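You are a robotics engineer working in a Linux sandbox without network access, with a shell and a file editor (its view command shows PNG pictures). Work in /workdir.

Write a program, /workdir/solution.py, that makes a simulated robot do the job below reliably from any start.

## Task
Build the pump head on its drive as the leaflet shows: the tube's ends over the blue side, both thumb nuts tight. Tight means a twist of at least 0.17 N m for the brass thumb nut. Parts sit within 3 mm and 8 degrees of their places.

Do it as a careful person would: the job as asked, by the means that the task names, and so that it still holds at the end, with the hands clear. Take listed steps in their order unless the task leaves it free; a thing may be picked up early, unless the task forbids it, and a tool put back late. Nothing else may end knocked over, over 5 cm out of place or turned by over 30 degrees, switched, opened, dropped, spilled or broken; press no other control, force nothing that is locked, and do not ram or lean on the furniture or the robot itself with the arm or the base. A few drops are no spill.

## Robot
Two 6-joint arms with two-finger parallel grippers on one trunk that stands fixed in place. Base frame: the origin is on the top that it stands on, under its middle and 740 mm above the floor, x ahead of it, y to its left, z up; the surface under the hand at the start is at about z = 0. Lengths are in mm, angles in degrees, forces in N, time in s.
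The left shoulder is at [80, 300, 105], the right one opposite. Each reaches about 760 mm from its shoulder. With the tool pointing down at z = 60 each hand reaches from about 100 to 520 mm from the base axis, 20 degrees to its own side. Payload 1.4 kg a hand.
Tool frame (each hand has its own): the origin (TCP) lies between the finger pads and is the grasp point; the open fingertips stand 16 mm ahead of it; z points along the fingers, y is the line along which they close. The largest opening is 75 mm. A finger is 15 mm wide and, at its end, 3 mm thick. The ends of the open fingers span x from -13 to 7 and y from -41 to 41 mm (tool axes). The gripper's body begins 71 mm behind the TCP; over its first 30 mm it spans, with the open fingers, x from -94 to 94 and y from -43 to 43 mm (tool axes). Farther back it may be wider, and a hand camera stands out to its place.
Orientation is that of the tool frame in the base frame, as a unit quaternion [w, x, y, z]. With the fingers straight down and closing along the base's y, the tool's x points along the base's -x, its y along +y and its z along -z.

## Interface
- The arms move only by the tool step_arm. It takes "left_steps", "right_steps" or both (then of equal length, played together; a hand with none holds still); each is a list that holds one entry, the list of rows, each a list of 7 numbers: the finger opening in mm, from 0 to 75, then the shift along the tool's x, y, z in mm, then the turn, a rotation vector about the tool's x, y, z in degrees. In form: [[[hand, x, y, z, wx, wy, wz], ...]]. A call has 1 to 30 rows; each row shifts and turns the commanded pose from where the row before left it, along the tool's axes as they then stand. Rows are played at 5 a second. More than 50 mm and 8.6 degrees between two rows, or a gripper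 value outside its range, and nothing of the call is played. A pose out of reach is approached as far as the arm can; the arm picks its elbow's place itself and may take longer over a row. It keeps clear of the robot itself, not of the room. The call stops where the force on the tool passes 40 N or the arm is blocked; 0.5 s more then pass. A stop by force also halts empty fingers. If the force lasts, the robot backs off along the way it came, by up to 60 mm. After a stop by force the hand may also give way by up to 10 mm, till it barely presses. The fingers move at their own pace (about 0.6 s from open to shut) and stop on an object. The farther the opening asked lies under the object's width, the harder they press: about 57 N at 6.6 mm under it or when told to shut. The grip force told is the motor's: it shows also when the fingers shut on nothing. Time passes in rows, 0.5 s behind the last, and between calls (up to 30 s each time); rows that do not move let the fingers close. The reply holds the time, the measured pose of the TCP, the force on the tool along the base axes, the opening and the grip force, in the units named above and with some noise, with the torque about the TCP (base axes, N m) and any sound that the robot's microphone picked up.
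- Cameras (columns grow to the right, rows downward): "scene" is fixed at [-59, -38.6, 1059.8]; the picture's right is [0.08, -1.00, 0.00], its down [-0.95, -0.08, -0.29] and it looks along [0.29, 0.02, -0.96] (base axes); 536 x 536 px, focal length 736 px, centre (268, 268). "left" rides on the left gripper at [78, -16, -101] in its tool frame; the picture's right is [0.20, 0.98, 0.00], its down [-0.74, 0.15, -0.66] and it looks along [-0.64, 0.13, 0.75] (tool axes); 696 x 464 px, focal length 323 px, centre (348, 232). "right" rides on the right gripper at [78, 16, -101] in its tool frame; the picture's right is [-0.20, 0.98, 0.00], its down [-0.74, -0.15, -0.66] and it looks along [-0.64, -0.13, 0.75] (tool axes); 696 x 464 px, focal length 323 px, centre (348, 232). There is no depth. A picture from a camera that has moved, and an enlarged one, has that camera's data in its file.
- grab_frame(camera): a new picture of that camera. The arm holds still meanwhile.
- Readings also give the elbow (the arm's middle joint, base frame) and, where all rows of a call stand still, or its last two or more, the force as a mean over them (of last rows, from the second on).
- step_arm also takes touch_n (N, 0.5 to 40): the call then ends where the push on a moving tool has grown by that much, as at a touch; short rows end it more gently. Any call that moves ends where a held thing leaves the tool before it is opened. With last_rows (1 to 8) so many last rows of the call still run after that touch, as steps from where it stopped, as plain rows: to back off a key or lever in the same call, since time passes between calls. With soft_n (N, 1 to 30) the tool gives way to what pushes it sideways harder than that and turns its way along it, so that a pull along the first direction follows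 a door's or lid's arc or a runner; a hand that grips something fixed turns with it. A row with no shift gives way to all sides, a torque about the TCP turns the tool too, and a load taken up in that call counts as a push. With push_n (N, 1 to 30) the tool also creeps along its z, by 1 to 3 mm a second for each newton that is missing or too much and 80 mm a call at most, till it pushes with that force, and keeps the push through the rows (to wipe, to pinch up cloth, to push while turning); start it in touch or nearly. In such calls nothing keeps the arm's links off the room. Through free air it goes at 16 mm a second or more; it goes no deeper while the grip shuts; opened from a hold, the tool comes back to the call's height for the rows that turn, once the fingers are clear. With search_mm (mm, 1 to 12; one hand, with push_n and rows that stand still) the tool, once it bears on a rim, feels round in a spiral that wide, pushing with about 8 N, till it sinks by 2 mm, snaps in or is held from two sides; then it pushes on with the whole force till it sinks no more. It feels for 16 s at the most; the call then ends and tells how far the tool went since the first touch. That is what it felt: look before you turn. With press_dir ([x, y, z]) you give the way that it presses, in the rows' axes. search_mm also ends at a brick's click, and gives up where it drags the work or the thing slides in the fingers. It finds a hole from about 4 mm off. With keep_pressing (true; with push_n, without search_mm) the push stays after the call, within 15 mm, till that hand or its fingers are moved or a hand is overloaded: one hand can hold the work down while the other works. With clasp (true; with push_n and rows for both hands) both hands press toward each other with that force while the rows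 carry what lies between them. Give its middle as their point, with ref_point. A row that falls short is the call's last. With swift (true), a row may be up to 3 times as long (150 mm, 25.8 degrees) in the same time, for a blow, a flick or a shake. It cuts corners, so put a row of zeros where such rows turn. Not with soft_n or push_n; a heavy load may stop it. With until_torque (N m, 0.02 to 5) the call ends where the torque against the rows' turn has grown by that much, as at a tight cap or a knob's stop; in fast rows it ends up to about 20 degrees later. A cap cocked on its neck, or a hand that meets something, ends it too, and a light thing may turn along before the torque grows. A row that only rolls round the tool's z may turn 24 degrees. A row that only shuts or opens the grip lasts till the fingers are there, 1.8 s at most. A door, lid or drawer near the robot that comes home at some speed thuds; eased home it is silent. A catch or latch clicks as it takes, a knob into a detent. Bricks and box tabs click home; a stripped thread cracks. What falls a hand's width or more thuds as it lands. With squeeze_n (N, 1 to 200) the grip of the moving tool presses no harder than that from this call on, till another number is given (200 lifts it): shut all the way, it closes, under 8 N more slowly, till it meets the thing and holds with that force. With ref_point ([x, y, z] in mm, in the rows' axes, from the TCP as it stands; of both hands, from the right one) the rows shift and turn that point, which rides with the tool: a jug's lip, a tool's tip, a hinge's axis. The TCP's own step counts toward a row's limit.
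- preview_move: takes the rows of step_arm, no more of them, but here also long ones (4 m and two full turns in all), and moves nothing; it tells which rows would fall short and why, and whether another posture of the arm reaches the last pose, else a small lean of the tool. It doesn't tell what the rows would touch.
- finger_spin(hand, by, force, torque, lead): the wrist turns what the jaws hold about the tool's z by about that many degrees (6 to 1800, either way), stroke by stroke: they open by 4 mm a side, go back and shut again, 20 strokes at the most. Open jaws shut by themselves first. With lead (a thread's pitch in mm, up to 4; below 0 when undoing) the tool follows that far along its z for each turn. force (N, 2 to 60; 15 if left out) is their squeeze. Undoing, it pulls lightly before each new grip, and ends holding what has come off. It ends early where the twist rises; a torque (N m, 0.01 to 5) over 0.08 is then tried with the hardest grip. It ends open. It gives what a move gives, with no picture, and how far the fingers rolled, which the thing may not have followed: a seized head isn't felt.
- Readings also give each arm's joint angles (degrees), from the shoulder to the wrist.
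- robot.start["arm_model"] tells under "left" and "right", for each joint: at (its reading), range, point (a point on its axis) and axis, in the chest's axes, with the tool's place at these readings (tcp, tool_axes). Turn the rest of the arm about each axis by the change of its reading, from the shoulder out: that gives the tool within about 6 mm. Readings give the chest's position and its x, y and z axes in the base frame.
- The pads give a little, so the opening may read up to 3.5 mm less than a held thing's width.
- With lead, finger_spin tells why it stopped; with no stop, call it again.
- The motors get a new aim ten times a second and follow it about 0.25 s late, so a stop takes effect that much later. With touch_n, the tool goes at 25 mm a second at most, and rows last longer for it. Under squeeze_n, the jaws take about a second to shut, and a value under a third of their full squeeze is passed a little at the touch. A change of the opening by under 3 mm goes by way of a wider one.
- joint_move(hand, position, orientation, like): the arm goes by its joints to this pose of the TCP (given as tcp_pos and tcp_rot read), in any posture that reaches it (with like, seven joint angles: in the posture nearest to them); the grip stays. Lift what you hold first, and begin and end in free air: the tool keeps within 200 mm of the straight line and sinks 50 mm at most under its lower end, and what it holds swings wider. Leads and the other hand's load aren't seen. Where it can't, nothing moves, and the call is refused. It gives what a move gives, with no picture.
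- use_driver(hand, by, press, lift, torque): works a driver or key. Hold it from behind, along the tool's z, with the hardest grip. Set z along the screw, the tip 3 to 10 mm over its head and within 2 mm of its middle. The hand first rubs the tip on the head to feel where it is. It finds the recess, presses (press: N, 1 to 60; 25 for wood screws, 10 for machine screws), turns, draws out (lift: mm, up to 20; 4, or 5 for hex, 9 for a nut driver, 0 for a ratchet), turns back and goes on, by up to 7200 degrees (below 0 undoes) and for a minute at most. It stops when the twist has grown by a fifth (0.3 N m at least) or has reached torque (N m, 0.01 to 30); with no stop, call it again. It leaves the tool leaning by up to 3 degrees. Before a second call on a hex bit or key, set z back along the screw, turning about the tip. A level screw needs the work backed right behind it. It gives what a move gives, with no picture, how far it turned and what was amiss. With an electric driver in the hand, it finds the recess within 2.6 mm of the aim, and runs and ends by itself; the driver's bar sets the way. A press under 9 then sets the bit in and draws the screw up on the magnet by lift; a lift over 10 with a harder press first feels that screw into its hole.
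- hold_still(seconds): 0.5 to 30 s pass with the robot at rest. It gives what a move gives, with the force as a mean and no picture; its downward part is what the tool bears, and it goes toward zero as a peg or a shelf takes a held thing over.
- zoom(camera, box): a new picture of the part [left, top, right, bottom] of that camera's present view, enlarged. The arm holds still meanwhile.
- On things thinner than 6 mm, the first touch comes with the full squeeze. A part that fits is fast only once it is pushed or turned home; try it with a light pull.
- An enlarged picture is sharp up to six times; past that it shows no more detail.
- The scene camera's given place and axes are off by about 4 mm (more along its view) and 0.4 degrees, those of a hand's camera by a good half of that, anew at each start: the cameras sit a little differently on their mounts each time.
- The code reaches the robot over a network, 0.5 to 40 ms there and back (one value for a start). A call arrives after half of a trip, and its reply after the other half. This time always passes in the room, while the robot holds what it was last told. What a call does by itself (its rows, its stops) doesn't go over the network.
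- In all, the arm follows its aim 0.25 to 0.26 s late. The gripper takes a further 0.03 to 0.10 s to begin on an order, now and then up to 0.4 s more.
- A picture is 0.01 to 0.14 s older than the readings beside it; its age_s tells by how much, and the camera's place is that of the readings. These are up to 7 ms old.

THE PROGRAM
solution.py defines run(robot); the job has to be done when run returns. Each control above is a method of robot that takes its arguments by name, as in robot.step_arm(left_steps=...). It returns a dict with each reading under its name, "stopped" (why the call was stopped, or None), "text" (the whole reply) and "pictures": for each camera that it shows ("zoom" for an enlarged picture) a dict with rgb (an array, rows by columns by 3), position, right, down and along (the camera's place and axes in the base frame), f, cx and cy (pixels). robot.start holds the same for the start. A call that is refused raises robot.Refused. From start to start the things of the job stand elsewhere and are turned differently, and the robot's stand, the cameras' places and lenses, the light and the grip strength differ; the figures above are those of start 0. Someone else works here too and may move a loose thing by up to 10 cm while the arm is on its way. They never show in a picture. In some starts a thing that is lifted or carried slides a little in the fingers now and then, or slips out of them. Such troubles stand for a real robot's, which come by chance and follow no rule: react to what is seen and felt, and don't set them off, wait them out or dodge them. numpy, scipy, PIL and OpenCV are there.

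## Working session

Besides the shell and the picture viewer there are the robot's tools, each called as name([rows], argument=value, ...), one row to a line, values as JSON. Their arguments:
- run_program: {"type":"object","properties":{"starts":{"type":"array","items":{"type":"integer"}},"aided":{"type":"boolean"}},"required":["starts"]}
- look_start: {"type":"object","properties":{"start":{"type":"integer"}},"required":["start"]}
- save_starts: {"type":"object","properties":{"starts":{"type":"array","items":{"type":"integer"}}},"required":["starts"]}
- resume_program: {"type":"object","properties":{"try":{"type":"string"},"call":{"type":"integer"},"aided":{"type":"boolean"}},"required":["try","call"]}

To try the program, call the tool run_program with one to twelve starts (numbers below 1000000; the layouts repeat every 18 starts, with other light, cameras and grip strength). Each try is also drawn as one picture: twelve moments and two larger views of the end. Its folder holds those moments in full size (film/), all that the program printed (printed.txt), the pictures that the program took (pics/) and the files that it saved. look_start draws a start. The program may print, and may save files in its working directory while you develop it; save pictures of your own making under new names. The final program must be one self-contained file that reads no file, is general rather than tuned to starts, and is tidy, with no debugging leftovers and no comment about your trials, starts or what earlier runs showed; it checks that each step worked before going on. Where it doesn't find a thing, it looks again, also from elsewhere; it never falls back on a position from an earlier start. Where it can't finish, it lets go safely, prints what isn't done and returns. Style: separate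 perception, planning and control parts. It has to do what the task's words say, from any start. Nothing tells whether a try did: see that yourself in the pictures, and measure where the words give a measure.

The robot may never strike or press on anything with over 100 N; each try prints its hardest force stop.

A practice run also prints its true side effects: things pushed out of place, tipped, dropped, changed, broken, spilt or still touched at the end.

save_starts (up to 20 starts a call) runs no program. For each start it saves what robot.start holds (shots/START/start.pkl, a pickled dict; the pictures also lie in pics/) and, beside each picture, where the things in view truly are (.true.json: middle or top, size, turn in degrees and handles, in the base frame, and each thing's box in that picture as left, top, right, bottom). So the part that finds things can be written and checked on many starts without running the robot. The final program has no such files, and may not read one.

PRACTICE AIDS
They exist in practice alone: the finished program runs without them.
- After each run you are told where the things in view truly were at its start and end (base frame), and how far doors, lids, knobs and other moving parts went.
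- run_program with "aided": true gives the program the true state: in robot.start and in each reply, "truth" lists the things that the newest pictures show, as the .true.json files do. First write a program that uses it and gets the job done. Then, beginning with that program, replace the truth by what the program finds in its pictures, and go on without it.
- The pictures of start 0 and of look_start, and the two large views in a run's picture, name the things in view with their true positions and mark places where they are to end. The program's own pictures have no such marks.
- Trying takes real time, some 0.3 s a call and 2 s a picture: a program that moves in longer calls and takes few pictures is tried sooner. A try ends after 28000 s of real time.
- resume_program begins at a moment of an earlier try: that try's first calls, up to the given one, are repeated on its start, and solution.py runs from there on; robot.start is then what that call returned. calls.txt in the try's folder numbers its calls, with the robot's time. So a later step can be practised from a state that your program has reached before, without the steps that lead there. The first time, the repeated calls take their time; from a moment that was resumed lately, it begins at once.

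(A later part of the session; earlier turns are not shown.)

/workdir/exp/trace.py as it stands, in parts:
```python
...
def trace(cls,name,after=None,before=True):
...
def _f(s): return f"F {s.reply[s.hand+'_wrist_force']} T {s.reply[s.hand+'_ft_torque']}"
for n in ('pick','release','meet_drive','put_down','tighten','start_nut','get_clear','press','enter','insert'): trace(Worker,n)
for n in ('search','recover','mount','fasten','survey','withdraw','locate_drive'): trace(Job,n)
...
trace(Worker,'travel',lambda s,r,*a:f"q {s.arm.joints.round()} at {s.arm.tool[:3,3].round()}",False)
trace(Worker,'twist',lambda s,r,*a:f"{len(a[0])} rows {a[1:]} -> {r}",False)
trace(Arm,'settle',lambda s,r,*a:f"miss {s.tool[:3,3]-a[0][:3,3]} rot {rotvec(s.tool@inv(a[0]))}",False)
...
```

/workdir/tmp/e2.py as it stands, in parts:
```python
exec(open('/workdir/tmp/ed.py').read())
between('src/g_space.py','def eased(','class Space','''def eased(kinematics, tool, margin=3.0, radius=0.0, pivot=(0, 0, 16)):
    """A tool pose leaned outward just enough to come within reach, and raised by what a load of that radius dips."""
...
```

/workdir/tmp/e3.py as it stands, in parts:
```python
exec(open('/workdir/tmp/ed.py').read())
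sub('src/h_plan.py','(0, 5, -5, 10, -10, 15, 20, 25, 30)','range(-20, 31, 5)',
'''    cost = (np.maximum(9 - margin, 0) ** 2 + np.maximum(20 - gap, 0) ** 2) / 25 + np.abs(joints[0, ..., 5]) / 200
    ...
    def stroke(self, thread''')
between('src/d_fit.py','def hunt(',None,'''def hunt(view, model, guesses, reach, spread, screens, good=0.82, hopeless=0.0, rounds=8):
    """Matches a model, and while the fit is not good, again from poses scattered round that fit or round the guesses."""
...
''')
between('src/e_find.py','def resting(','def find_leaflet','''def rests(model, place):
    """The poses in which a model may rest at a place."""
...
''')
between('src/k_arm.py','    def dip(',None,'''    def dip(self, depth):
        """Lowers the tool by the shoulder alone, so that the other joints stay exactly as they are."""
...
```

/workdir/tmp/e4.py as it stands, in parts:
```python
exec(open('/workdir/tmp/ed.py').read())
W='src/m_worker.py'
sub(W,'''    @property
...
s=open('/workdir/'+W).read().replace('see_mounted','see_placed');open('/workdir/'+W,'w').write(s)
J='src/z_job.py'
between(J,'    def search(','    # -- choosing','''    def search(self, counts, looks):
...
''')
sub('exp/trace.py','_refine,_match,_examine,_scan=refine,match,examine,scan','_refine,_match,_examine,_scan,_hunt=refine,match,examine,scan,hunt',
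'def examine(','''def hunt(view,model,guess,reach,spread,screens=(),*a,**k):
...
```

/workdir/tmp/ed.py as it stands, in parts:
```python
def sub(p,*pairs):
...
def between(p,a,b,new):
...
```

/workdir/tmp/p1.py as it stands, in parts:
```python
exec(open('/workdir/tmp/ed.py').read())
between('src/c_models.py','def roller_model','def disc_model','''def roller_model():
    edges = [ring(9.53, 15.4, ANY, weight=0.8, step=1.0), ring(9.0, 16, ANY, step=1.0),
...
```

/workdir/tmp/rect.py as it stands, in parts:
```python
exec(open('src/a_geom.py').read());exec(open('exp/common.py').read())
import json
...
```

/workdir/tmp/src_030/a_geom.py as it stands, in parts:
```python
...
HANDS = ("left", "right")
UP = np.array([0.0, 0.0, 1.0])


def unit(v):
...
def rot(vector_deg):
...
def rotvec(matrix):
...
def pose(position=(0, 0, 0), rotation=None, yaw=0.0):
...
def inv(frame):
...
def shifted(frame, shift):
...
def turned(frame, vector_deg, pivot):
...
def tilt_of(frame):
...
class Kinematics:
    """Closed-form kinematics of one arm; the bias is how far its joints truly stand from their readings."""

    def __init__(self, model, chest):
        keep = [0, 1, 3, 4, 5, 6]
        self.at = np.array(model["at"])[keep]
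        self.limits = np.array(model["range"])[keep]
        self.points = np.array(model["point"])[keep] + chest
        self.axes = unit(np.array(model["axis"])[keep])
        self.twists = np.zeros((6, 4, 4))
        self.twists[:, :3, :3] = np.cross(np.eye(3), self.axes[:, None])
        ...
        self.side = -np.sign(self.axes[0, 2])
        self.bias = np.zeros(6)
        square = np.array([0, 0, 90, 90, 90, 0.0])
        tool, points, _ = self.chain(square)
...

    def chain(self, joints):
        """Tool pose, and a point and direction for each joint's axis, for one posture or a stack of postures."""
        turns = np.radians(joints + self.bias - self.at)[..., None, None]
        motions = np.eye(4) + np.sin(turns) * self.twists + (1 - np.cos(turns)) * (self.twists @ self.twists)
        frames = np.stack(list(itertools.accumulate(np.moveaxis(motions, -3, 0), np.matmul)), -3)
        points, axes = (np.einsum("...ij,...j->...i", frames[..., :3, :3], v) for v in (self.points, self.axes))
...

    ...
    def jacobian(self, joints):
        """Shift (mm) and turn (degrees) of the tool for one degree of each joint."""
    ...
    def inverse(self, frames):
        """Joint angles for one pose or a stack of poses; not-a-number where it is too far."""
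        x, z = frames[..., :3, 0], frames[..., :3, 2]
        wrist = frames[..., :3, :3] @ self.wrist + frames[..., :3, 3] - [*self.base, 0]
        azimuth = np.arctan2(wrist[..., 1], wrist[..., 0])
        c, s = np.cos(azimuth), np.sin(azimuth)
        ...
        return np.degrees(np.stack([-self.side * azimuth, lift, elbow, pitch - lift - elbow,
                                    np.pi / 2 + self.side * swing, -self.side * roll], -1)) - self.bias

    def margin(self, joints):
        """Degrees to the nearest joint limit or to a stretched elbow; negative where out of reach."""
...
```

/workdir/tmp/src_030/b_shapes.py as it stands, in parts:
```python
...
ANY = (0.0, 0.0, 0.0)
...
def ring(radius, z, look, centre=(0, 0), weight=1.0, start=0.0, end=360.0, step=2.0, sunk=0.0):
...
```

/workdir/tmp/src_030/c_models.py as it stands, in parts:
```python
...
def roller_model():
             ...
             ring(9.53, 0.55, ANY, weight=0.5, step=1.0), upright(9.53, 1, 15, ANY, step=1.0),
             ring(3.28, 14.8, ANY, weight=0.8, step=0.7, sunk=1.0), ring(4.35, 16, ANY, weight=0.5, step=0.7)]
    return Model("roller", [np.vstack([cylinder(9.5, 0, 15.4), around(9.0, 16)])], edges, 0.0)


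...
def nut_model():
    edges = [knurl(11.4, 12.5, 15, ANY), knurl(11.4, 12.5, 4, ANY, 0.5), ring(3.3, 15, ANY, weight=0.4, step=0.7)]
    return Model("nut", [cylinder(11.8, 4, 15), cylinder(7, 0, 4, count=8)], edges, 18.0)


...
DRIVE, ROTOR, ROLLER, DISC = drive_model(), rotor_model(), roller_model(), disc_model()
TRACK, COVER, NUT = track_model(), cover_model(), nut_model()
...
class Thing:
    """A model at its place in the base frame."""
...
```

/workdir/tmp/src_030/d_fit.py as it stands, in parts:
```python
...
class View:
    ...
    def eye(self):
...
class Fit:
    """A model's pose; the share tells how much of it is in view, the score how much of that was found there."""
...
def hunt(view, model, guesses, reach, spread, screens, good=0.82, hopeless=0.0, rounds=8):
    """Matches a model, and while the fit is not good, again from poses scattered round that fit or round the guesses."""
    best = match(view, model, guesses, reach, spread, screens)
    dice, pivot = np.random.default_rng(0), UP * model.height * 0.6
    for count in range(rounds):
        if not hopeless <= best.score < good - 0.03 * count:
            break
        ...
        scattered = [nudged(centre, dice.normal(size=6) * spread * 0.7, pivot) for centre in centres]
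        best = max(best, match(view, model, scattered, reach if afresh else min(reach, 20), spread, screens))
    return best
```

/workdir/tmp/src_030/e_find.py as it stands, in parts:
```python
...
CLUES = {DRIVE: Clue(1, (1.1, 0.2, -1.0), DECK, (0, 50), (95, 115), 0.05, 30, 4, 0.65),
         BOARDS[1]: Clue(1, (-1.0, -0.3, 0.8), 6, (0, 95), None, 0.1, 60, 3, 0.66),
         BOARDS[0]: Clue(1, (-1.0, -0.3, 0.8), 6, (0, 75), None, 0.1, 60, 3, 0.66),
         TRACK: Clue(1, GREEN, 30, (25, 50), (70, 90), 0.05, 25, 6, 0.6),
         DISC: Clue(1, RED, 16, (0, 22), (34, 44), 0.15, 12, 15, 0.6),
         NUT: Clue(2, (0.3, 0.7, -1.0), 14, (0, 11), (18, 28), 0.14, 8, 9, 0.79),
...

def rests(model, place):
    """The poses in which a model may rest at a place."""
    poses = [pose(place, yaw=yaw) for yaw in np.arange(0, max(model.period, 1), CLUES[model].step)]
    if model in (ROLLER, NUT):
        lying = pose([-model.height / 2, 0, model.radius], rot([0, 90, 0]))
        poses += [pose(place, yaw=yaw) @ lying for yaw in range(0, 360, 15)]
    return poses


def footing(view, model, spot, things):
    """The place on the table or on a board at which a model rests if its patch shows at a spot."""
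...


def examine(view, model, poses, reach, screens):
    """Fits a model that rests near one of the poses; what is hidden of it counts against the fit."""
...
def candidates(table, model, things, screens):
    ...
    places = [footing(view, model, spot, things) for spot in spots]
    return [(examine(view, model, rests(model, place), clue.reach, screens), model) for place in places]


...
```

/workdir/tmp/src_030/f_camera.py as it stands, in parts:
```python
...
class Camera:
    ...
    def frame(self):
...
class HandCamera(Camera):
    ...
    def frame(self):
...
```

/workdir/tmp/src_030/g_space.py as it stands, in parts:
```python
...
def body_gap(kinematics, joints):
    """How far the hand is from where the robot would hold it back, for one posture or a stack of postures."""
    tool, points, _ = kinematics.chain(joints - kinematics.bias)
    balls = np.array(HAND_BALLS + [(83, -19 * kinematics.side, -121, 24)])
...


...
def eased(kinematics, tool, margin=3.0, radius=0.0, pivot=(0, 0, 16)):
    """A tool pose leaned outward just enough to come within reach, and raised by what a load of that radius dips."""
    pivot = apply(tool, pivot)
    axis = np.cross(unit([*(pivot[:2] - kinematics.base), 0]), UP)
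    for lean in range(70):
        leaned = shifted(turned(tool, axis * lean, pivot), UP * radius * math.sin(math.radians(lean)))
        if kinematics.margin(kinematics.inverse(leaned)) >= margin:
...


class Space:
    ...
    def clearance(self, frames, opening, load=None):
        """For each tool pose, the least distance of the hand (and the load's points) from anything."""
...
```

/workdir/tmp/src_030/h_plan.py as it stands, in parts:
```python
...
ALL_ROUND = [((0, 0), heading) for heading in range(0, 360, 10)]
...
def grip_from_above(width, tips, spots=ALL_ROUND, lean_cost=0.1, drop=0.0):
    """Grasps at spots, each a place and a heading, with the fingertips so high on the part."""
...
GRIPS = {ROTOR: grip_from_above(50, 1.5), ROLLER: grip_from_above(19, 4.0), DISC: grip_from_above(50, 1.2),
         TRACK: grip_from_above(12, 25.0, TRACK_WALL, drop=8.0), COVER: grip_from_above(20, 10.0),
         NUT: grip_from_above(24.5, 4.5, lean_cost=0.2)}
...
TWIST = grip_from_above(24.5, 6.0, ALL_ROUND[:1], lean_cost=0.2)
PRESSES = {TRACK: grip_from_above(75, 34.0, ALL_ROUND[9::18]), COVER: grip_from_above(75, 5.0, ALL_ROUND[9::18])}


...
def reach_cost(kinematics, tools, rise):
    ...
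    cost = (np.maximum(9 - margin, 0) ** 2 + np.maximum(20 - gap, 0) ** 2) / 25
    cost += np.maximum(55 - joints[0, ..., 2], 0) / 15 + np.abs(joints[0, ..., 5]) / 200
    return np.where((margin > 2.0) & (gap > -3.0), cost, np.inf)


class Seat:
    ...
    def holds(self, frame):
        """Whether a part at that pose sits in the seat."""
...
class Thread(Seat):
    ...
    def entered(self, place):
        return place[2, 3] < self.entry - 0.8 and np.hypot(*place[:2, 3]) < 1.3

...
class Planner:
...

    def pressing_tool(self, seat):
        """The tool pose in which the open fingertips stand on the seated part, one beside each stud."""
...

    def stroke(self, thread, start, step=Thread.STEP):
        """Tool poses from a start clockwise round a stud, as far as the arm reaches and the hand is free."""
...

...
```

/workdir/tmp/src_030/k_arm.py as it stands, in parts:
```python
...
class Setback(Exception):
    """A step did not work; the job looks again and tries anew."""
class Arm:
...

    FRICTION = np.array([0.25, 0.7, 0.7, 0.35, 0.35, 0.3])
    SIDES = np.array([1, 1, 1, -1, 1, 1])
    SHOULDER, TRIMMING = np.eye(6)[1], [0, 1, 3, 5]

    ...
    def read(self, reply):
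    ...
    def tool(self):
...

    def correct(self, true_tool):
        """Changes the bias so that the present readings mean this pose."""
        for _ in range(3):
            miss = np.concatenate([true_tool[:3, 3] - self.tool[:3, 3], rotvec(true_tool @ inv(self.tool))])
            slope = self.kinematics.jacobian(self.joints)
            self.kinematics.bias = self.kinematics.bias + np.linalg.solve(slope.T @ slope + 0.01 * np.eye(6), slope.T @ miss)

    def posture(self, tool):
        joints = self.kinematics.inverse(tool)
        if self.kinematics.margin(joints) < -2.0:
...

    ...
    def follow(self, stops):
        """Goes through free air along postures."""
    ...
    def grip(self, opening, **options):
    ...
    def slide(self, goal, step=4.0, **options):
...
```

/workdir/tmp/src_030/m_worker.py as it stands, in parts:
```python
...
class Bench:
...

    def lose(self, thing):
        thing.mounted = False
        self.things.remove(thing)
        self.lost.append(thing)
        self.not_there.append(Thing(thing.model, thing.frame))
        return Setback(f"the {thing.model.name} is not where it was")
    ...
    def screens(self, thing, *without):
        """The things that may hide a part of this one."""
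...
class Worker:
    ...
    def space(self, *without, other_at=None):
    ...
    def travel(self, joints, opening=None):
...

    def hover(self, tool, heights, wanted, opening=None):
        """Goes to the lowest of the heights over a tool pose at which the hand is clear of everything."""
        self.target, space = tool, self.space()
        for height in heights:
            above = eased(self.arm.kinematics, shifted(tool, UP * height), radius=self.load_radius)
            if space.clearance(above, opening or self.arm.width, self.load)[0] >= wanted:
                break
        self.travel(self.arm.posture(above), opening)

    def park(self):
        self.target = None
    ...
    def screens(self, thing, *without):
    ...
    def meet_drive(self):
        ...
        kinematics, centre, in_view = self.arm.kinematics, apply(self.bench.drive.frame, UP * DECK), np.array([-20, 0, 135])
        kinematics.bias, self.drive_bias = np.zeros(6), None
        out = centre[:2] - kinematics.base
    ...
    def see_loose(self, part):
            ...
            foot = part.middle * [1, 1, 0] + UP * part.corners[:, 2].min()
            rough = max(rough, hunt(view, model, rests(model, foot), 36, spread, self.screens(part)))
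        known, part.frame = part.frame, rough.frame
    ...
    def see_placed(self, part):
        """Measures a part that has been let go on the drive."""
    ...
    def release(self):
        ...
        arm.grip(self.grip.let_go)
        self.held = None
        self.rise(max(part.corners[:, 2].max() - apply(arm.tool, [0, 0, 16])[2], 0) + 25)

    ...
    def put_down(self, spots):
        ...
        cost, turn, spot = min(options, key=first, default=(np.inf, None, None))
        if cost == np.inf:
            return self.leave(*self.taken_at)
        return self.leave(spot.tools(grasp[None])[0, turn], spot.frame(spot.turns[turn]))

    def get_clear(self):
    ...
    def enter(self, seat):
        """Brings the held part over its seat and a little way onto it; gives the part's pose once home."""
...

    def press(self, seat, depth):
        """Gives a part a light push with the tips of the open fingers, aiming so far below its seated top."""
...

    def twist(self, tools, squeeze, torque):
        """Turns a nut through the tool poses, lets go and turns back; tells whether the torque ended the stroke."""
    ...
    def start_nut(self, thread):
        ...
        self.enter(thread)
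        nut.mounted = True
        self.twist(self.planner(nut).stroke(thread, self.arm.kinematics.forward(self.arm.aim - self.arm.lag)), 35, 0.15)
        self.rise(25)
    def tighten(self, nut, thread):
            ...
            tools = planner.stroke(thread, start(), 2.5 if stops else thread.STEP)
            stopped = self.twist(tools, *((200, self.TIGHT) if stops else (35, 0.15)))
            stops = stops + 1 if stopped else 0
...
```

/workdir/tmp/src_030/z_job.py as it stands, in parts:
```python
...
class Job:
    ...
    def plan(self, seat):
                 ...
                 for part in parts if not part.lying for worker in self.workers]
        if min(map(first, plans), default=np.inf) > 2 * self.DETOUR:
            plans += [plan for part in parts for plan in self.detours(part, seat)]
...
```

```bash
cd /workdir; cat > tmp/e1.py <<'E'
exec(open('/workdir/tmp/ed.py').read())
# A: bias with a shift
sub('src/a_geom.py',
'''"""Closed-form kinematics of one arm; the bias is how far its joints truly stand from their readings."""''',
'''"""Closed-form kinematics of one arm. Its bias is how far the six joints and the base truly stand from the readings."""''',
"self.bias = np.zeros(6)","self.bias = NO_BIAS",
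"UP = np.array([0.0, 0.0, 1.0])\n","UP = np.array([0.0, 0.0, 1.0])\nNO_BIAS = np.zeros(9)\n",
'''    def chain(self, joints):
''','''    def chain(self, joints, bias=None):
''',
'''        turns = np.radians(joints + self.bias - self.at)[..., None, None]
''','''        bias = self.bias if bias is None else bias
        turns = np.radians(joints + bias[:6] - self.at)[..., None, None]
''',
'''np.stack(list(itertools.accumulate(np.moveaxis(motions, -3, 0), np.matmul)), -3)''','''shifted(np.stack(list(itertools.accumulate(np.moveaxis(motions, -3, 0), np.matmul)), -3), bias[6:])''',
"frames[..., :3, 3] - [*self.base, 0]\n","frames[..., :3, 3] - [*self.base, 0] - self.bias[6:]\n",
"-self.side * roll], -1)) - self.bias\n","-self.side * roll], -1)) - self.bias[:6]\n")
sub('src/g_space.py',"kinematics.chain(joints - kinematics.bias)","kinematics.chain(joints, NO_BIAS)",
'''"""A tool pose leaned outward just enough to come within reach''','''"""A tool pose leaned out or in just enough to come within reach''',
'''    for lean in range(70):
        leaned = shifted(turned(tool, axis * lean, pivot), UP * radius * math.sin(math.radians(lean)))''',
'''    for lean in sorted(range(69, -30, -1), key=abs):
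        leaned = shifted(turned(tool, axis * lean, pivot), UP * radius * math.sin(math.radians(abs(lean))))''')
between('src/k_arm.py','    def correct(self','    def posture(self','''    def correct(self, true_tool):
        """Takes the likeliest bias with which the present readings mean this pose."""
        for _ in range(3):
            miss = np.concatenate([true_tool[:3, 3] - self.tool[:3, 3], rotvec(true_tool @ inv(self.tool))])
            slope = np.hstack([self.kinematics.jacobian(self.joints), np.eye(6, 3)])
            gain = (slope * self.BIAS_SPREAD ** 2).T
            self.kinematics.bias = gain @ np.linalg.solve(slope @ gain + 1e-3 * np.eye(6), miss + slope @ self.kinematics.bias)

''')
sub('src/k_arm.py',"    SIDES = np.array","    BIAS_SPREAD = np.array([3.0] * 6 + [4.0] * 3)\n    SIDES = np.array")
sub('src/m_worker.py',"kinematics.bias, self.drive_bias = np.zeros(6), None","kinematics.bias, self.drive_bias = NO_BIAS, None")
# B: hover
between('src/m_worker.py','    def hover(self','    def park(self','''    def hover(self, tool, heights, wanted, opening=None):
        """Goes to the lowest of the heights over a tool pose at which the hand is clear, or else to the clearest."""
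        self.target, kinematics = tool, self.arm.kinematics
        tools = np.array([eased(kinematics, shifted(tool, UP * height), radius=self.load_radius) for height in heights])
        joints = kinematics.inverse(tools)
        gaps = np.minimum(self.space().clearance(tools, opening or self.arm.width, self.load), body_gap(kinematics, joints) + 15)
        merit = np.where(kinematics.margin(joints) > 0, np.minimum(gaps, wanted), -np.inf)
        self.travel(self.arm.posture(tools[merit.argmax()]), opening)

''')
# C: stretch
sub('src/h_plan.py',"cost += np.maximum(55 - joints[0, ..., 2], 0) / 15 +","cost += (np.maximum(55 - joints[0, ..., 2], 0) / 10) ** 2 +",
"PRESSES = {TRACK: grip_from_above(75, 34.0, ALL_ROUND[9::18]), COVER: grip_from_above(75, 5.0, ALL_ROUND[9::18])}\n","",
"TRACK_WALL, drop=8.0)","TRACK_WALL, drop=3.5)",
'''        return place[2, 3] < self.entry - 0.8 and np.hypot(*place[:2, 3]) < 1.3''',
'''        aside = np.hypot(*place[:2, 3])
        return aside < 2.3 and place[2, 3] < self.entry - 0.8 - 4 * max(aside - 1.3, 0)''')
between('src/h_plan.py','    def pressing_tool(','    def stroke(','')
sub('src/z_job.py',"> 2 * self.DETOUR:","> self.DETOUR + 6:",
'''        if cost == np.inf:
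            raise Setback(f"the {seat.model.name} is out of reach")''','''        if cost == np.inf:
            for part in parts:
                self.bench.lose(part, times=2)
            raise Setback(f"the {seat.model.name} is out of reach")''')
sub('src/m_worker.py','''    def lose(self, thing):
''','''    def lose(self, thing, times=1):
''',"self.not_there.append(Thing(thing.model, thing.frame))","self.not_there += [Thing(thing.model, thing.frame)] * times")
# H: sink, E: mounted flag
between('src/m_worker.py','    def press(self','    def twist(self','''    def sink(self, home):
        """Lowers the held part from its entry to its home. The track's tube may catch on the edge of a roller, and
        pressing only wedges it there; so the track is lifted and brought down again a little to the side."""
        arm, drop = self.arm, self.grip.drop
        for aside in (0, 6, 0, 10, -4, 4, 0) if drop else (0,):
            goal = shifted(home @ pose([0, aside, 0]), UP * (drop - 1.5)) @ inv(self.hold)
            if aside or arm.tool[2, 3] - goal[2, 3] > 2.5:
                arm.slide(goal, 3.0)
            if not drop or arm.tool[2, 3] - goal[2, 3] < 4.2:
                return
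            arm.slide(shifted(goal, UP * 22), 4.0)

    def insert(self, seat):
        """Puts the held part into its seat and checks that it sits there."""
        part, home = self.held, self.enter(seat)
        self.sink(home)
        self.release()
        part.frame = home
        self.see_placed(part)
        if not seat.holds(part.frame):
            raise Setback(f"the {part.model.name} does not sit right")
        part.mounted = True

''')
sub('src/m_worker.py',"def twist(self, tools, squeeze, torque):","def twist(self, nut, tools, squeeze, torque):",
'''        self.held = None
        arm.follow(rows[reached::-1])''','''        self.held, nut.mounted = None, True
        arm.follow(rows[reached::-1])''',
'''        nut.mounted = True
        self.twist(self.planner''','''        self.twist(nut, self.planner''',
"self.twist(tools, *(","self.twist(nut, tools, *(")
sub('exp/trace.py','''f"{len(a[0])} rows {a[1:]} -> {r}"''','''f"{len(a[1])} rows {a[2:]} -> {r}"''',"'press','enter'","'sink','enter'")
E
python3 tmp/e1.py; grep -n "def sink" -A14 src/m_worker.py
```

```text
352:    def sink(self, home):
353-        """Lowers the held part from its entry to its home. The track's tube may catch on the edge of a roller, and
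354-        pressing only wedges it there; so the track is lifted and brought down again a little to the side."""
355-        arm, drop = self.arm, self.grip.drop
356-        for aside in (0, 6, 0, 10, -4, 4, 0) if drop else (0,):
357-            goal = shifted(home @ pose([0, aside, 0]), UP * (drop - 1.5)) @ inv(self.hold)
358-            if aside or arm.tool[2, 3] - goal[2, 3] > 2.5:
359-                arm.slide(goal, 3.0)
360-            if not drop or arm.tool[2, 3] - goal[2, 3] < 4.2:
361-                return
362-            arm.slide(shifted(goal, UP * 22), 4.0)
363-
364-    def insert(self, seat):
365-        """Puts the held part into its seat and checks that it sits there."""
366-        part, home = self.held, self.enter(seat)
```

```bash
cd /workdir; cat > tmp/e2.py <<'E'
exec(open('/workdir/tmp/ed.py').read())
between('src/m_worker.py','    def sink(self','    def insert(self','''    def sink(self, home):
        """Lowers the held part from its entry to its home.

        The track's tube may catch on the edge of a roller, where pressing only wedges it; so a track that stays high
        is lifted and brought down again a little to the side.
        """
        arm, drop = self.arm, self.grip.drop
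        if not drop and self.held.frame[2, 3] - home[2, 3] < 1:
            return
        for aside in (0, 6, 0, 10, -4, 4, 0):
            goal = home @ pose([0, aside, drop - 1.5]) @ inv(self.hold)
            arm.slide(goal, 3.0)
            if not drop or (inv(home) @ arm.tool @ self.hold)[2, 3] < drop + 2.8:
                return
            arm.slide(shifted(goal, UP * 22), 4.0)

''')
# G: lying parts
sub('src/c_models.py','''             ring(3.28, 14.8, ANY, weight=0.8, step=0.7, sunk=1.0), ring(4.35, 16, ANY, weight=0.5, step=0.7)]
''','''             ring(3.28, 14.8, ANY, weight=0.8, step=0.7, sunk=1.0), ring(4.35, 16, ANY, weight=0.5, step=0.7),
             ring(3.28, 1.2, ANY, weight=0.8, step=0.7, sunk=-1.0), ring(4.35, 0, ANY, weight=0.5, step=0.7)]
''','''ring(3.3, 15, ANY, weight=0.4, step=0.7)]
''','''ring(3.3, 15, ANY, weight=0.4, step=0.7),
             ring(3.3, 0, ANY, weight=0.4, step=0.7)]
''')
sub('src/d_fit.py','''    """Matches a model, and while the fit is not good, again from poses scattered round that fit or round the guesses."""
''','''    """Matches a model, and while the fit is not good, again from poses scattered round that fit or round the guesses.

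    Things seldom lie on their sides, so such a fit loses some of its score.
    """
''','''reach if afresh else min(reach, 20), spread, screens))
    return best''','''reach if afresh else min(reach, 20), spread, screens))
    return Fit(best.frame, best.score - 0.08 * (tilt_of(best.frame) > 45), best.share)''')
between('src/e_find.py','def rests(','def footing(','''def rests(model, place):
    """For each way in which a model may rest at a place, its poses."""
    ways = [[pose(place, yaw=yaw) for yaw in np.arange(0, max(model.period, 1), CLUES[model].step)]]
    if model in (ROLLER, NUT):
        lying = pose([-model.height / 2, 0, model.radius], rot([0, 90, 0]))
        ways.append([pose(place, yaw=yaw) @ lying for yaw in range(0, 180 if model is ROLLER else 360, 15)])
    return ways


''')
sub('src/e_find.py','''    return [(examine(view, model, rests(model, place), clue.reach, screens), model) for place in places]''',
'''    return [(max(examine(view, model, poses, clue.reach, screens) for poses in rests(model, place)), model) for place in places]''')
sub('src/m_worker.py','''            rough = max(rough, hunt(view, model, rests(model, foot), 36, spread, self.screens(part)))''',
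'''            rough = max(rough, *(hunt(view, model, poses, 36, spread, self.screens(part)) for poses in rests(model, foot)))''')
E
python3 tmp/e2.py; cat tmp/t2.py | head -40; ls runs/030_start*/scan*.pkl runs/021*/scan*.pkl | wc -l
```

```text
exec(open('/workdir/tmp/sv.py').read())
def truth(s):
    T={}
    for f in glob.glob(f'/workdir/shots/{s%18}/pics/*.true.json'):
        for t in json.load(open(f))['things']: T[t['name'],tuple(t['centre'])]=t
    return true_things(T.values())
def robot_screens(v,d,name):
    out=[(MAST,np.eye(4),0),(ARM_BASES,np.eye(4),0)]
    for h,q in zip(HANDS,v.joints):
        k=Kinematics(d['start']['arm_model'][h],np.array(d['start']['chest position']))
        out.append((hand_solid(75),k.forward(q),2.0) if name.startswith(h) else (arm_solid(k,q),np.eye(4),-15))
    return out
_cand=candidates
def job(a):
    s,names=a;global candidates
    views,d=survey(s);T=truth(s);txt=[]
    for name,v in views.items():
        if not name.startswith(names): continue
        v.doubt=0.5 if name=='scene' else 2.5
        t0=time.time();out=[];tol=25 if name=='scene' else 60
        def err(m,f): return min([np.linalg.norm((t.middle-apply(f,UP*m.height/2))[:2]) for t in T if t.model is m] or [999])
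        def candidates(table,m,*a):
            r=_cand(table,m,*a);fits=sorted((f for f,_ in r),reverse=True)
            out.append(m.name[:3]+m.name[-1]+' '+' '.join((f"*{f.score*100:.0f}" if err(m,f.frame)<tol else f"{f.score*100:.0f}") for i,f in enumerate(fits) if (i<=CLUES[m].count and f.score>.55) or err(m,f.frame)<tol))
            return r
        found=scan(v,[],robot_screens(v,d,name))[0]
        false=[f'{t.model.name}{t.middle[:2].round()}' for t in found if err(t.model,t.frame)>=tol]
        miss=[f'{t.model.name}{t.middle[:2].round()}' for t in T if not any(f.model is t.model and np.linalg.norm((f.middle-t.middle)[:2])<tol for f in found)]
        txt.append(f"{s} {name} {time.time()-t0:.0f}s "+'|'.join(out)+(f'\n    FALSE {false}' if false else '')+(f'\n    MISS {miss}' if miss and name=='scene' else ''))
        pickle.dump([(t.model.name,t.frame) for t in found],open(f'/workdir/tmp/found_{s}_{name}.pkl','wb'))
    return '\n'.join(txt)
if __name__=='__main__':
    import multiprocessing as mp
    cv2.setNumThreads(1)
    with mp.Pool(2) as p:
        for r in p.imap(job,[(int(s),tuple(sys.argv[1].split(','))) for s in sys.argv[2:]]): print(r,flush=True)
695
```

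```bash
cd /workdir && wc -l src/*.py && cat mk.sh && ls tmp exp runs | head -150
```

```text
   145 src/a_geom.py
   168 src/b_shapes.py
   171 src/c_models.py
   247 src/d_fit.py
   168 src/e_find.py
    88 src/f_camera.py
   139 src/g_space.py
   249 src/h_plan.py
   168 src/k_arm.py
   427 src/m_worker.py
   225 src/z_job.py
  2195 total
#!/bin/bash
# usage: mk.sh [experiment files]  -> solution.py
cd /workdir
if [ $# -eq 0 ]; then cat src/*.py > solution.py; else cat src/*.py exp/common.py "$@" > solution.py; fi
python3 -c "import ast;ast.parse(open('solution.py').read())"
exp:
band.py
body.py
common.py
e1.py
e2.py
e3.py
e4.py
e5.py
e6.py
e7.py
e8.py
e9.py
full.py
press.py
press2.py
resumed.py
state.py
trace.py
wig.py
wig2.py

runs:
002_start12
003_start12
004_start3
005_start3
006_start3
007_start9
008_start11
009_start11
010_start13
010_start6
011_start0
012_start15
012_start6
013_start15
014_start15
014_start6
015_start6
016_start6
017_start6
018_start18
018_start19
018_start20
018_start21
018_start22
018_start23
018_start24
018_start25
018_start26
019_start27
019_start28
019_start29
019_start30
019_start31
019_start32
019_start33
019_start34
019_start35
020_start0
020_start6
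021_start37
021_start38
021_start39
021_start40
021_start41
021_start43
021_start45
021_start46
021_start47
021_start48
021_start49
021_start50
022_start0
022_start13
022_start6
023_start43
023_start46
023_start48
023_start49
023_start6
025_start38
026_start38
027_start38
028_start38
029_start38
030_start55
030_start56
030_start57
030_start59
030_start60
030_start61
030_start62
030_start64
030_start66
030_start69
030_start70
030_start71
031_start66
032_start69
033_start66
034_start69

tmp:
a.png
b.png
b1.py
b2.py
bench.py
body.pkl
c.png
calib.py
dev.py
e1.py
e2.py
e3.py
e4.py
ed.py
fits.py
found_18_scene.pkl
found_19_scene.pkl
found_20_left1.pkl
found_20_right0.pkl
found_20_right1.pkl
found_20_scene.pkl
found_21_scene.pkl
found_22_left1.pkl
found_22_right0.pkl
found_22_right1.pkl
found_22_scene.pkl
found_23_scene.pkl
found_24_scene.pkl
found_25_scene.pkl
found_26_scene.pkl
found_27_left1.pkl
found_27_right0.pkl
found_27_right1.pkl
found_27_scene.pkl
found_28_scene.pkl
found_29_scene.pkl
found_30_scene.pkl
found_31_left1.pkl
found_31_right0.pkl
found_31_right1.pkl
found_31_scene.pkl
found_32_scene.pkl
found_33_scene.pkl
found_34_scene.pkl
found_35_scene.pkl
```

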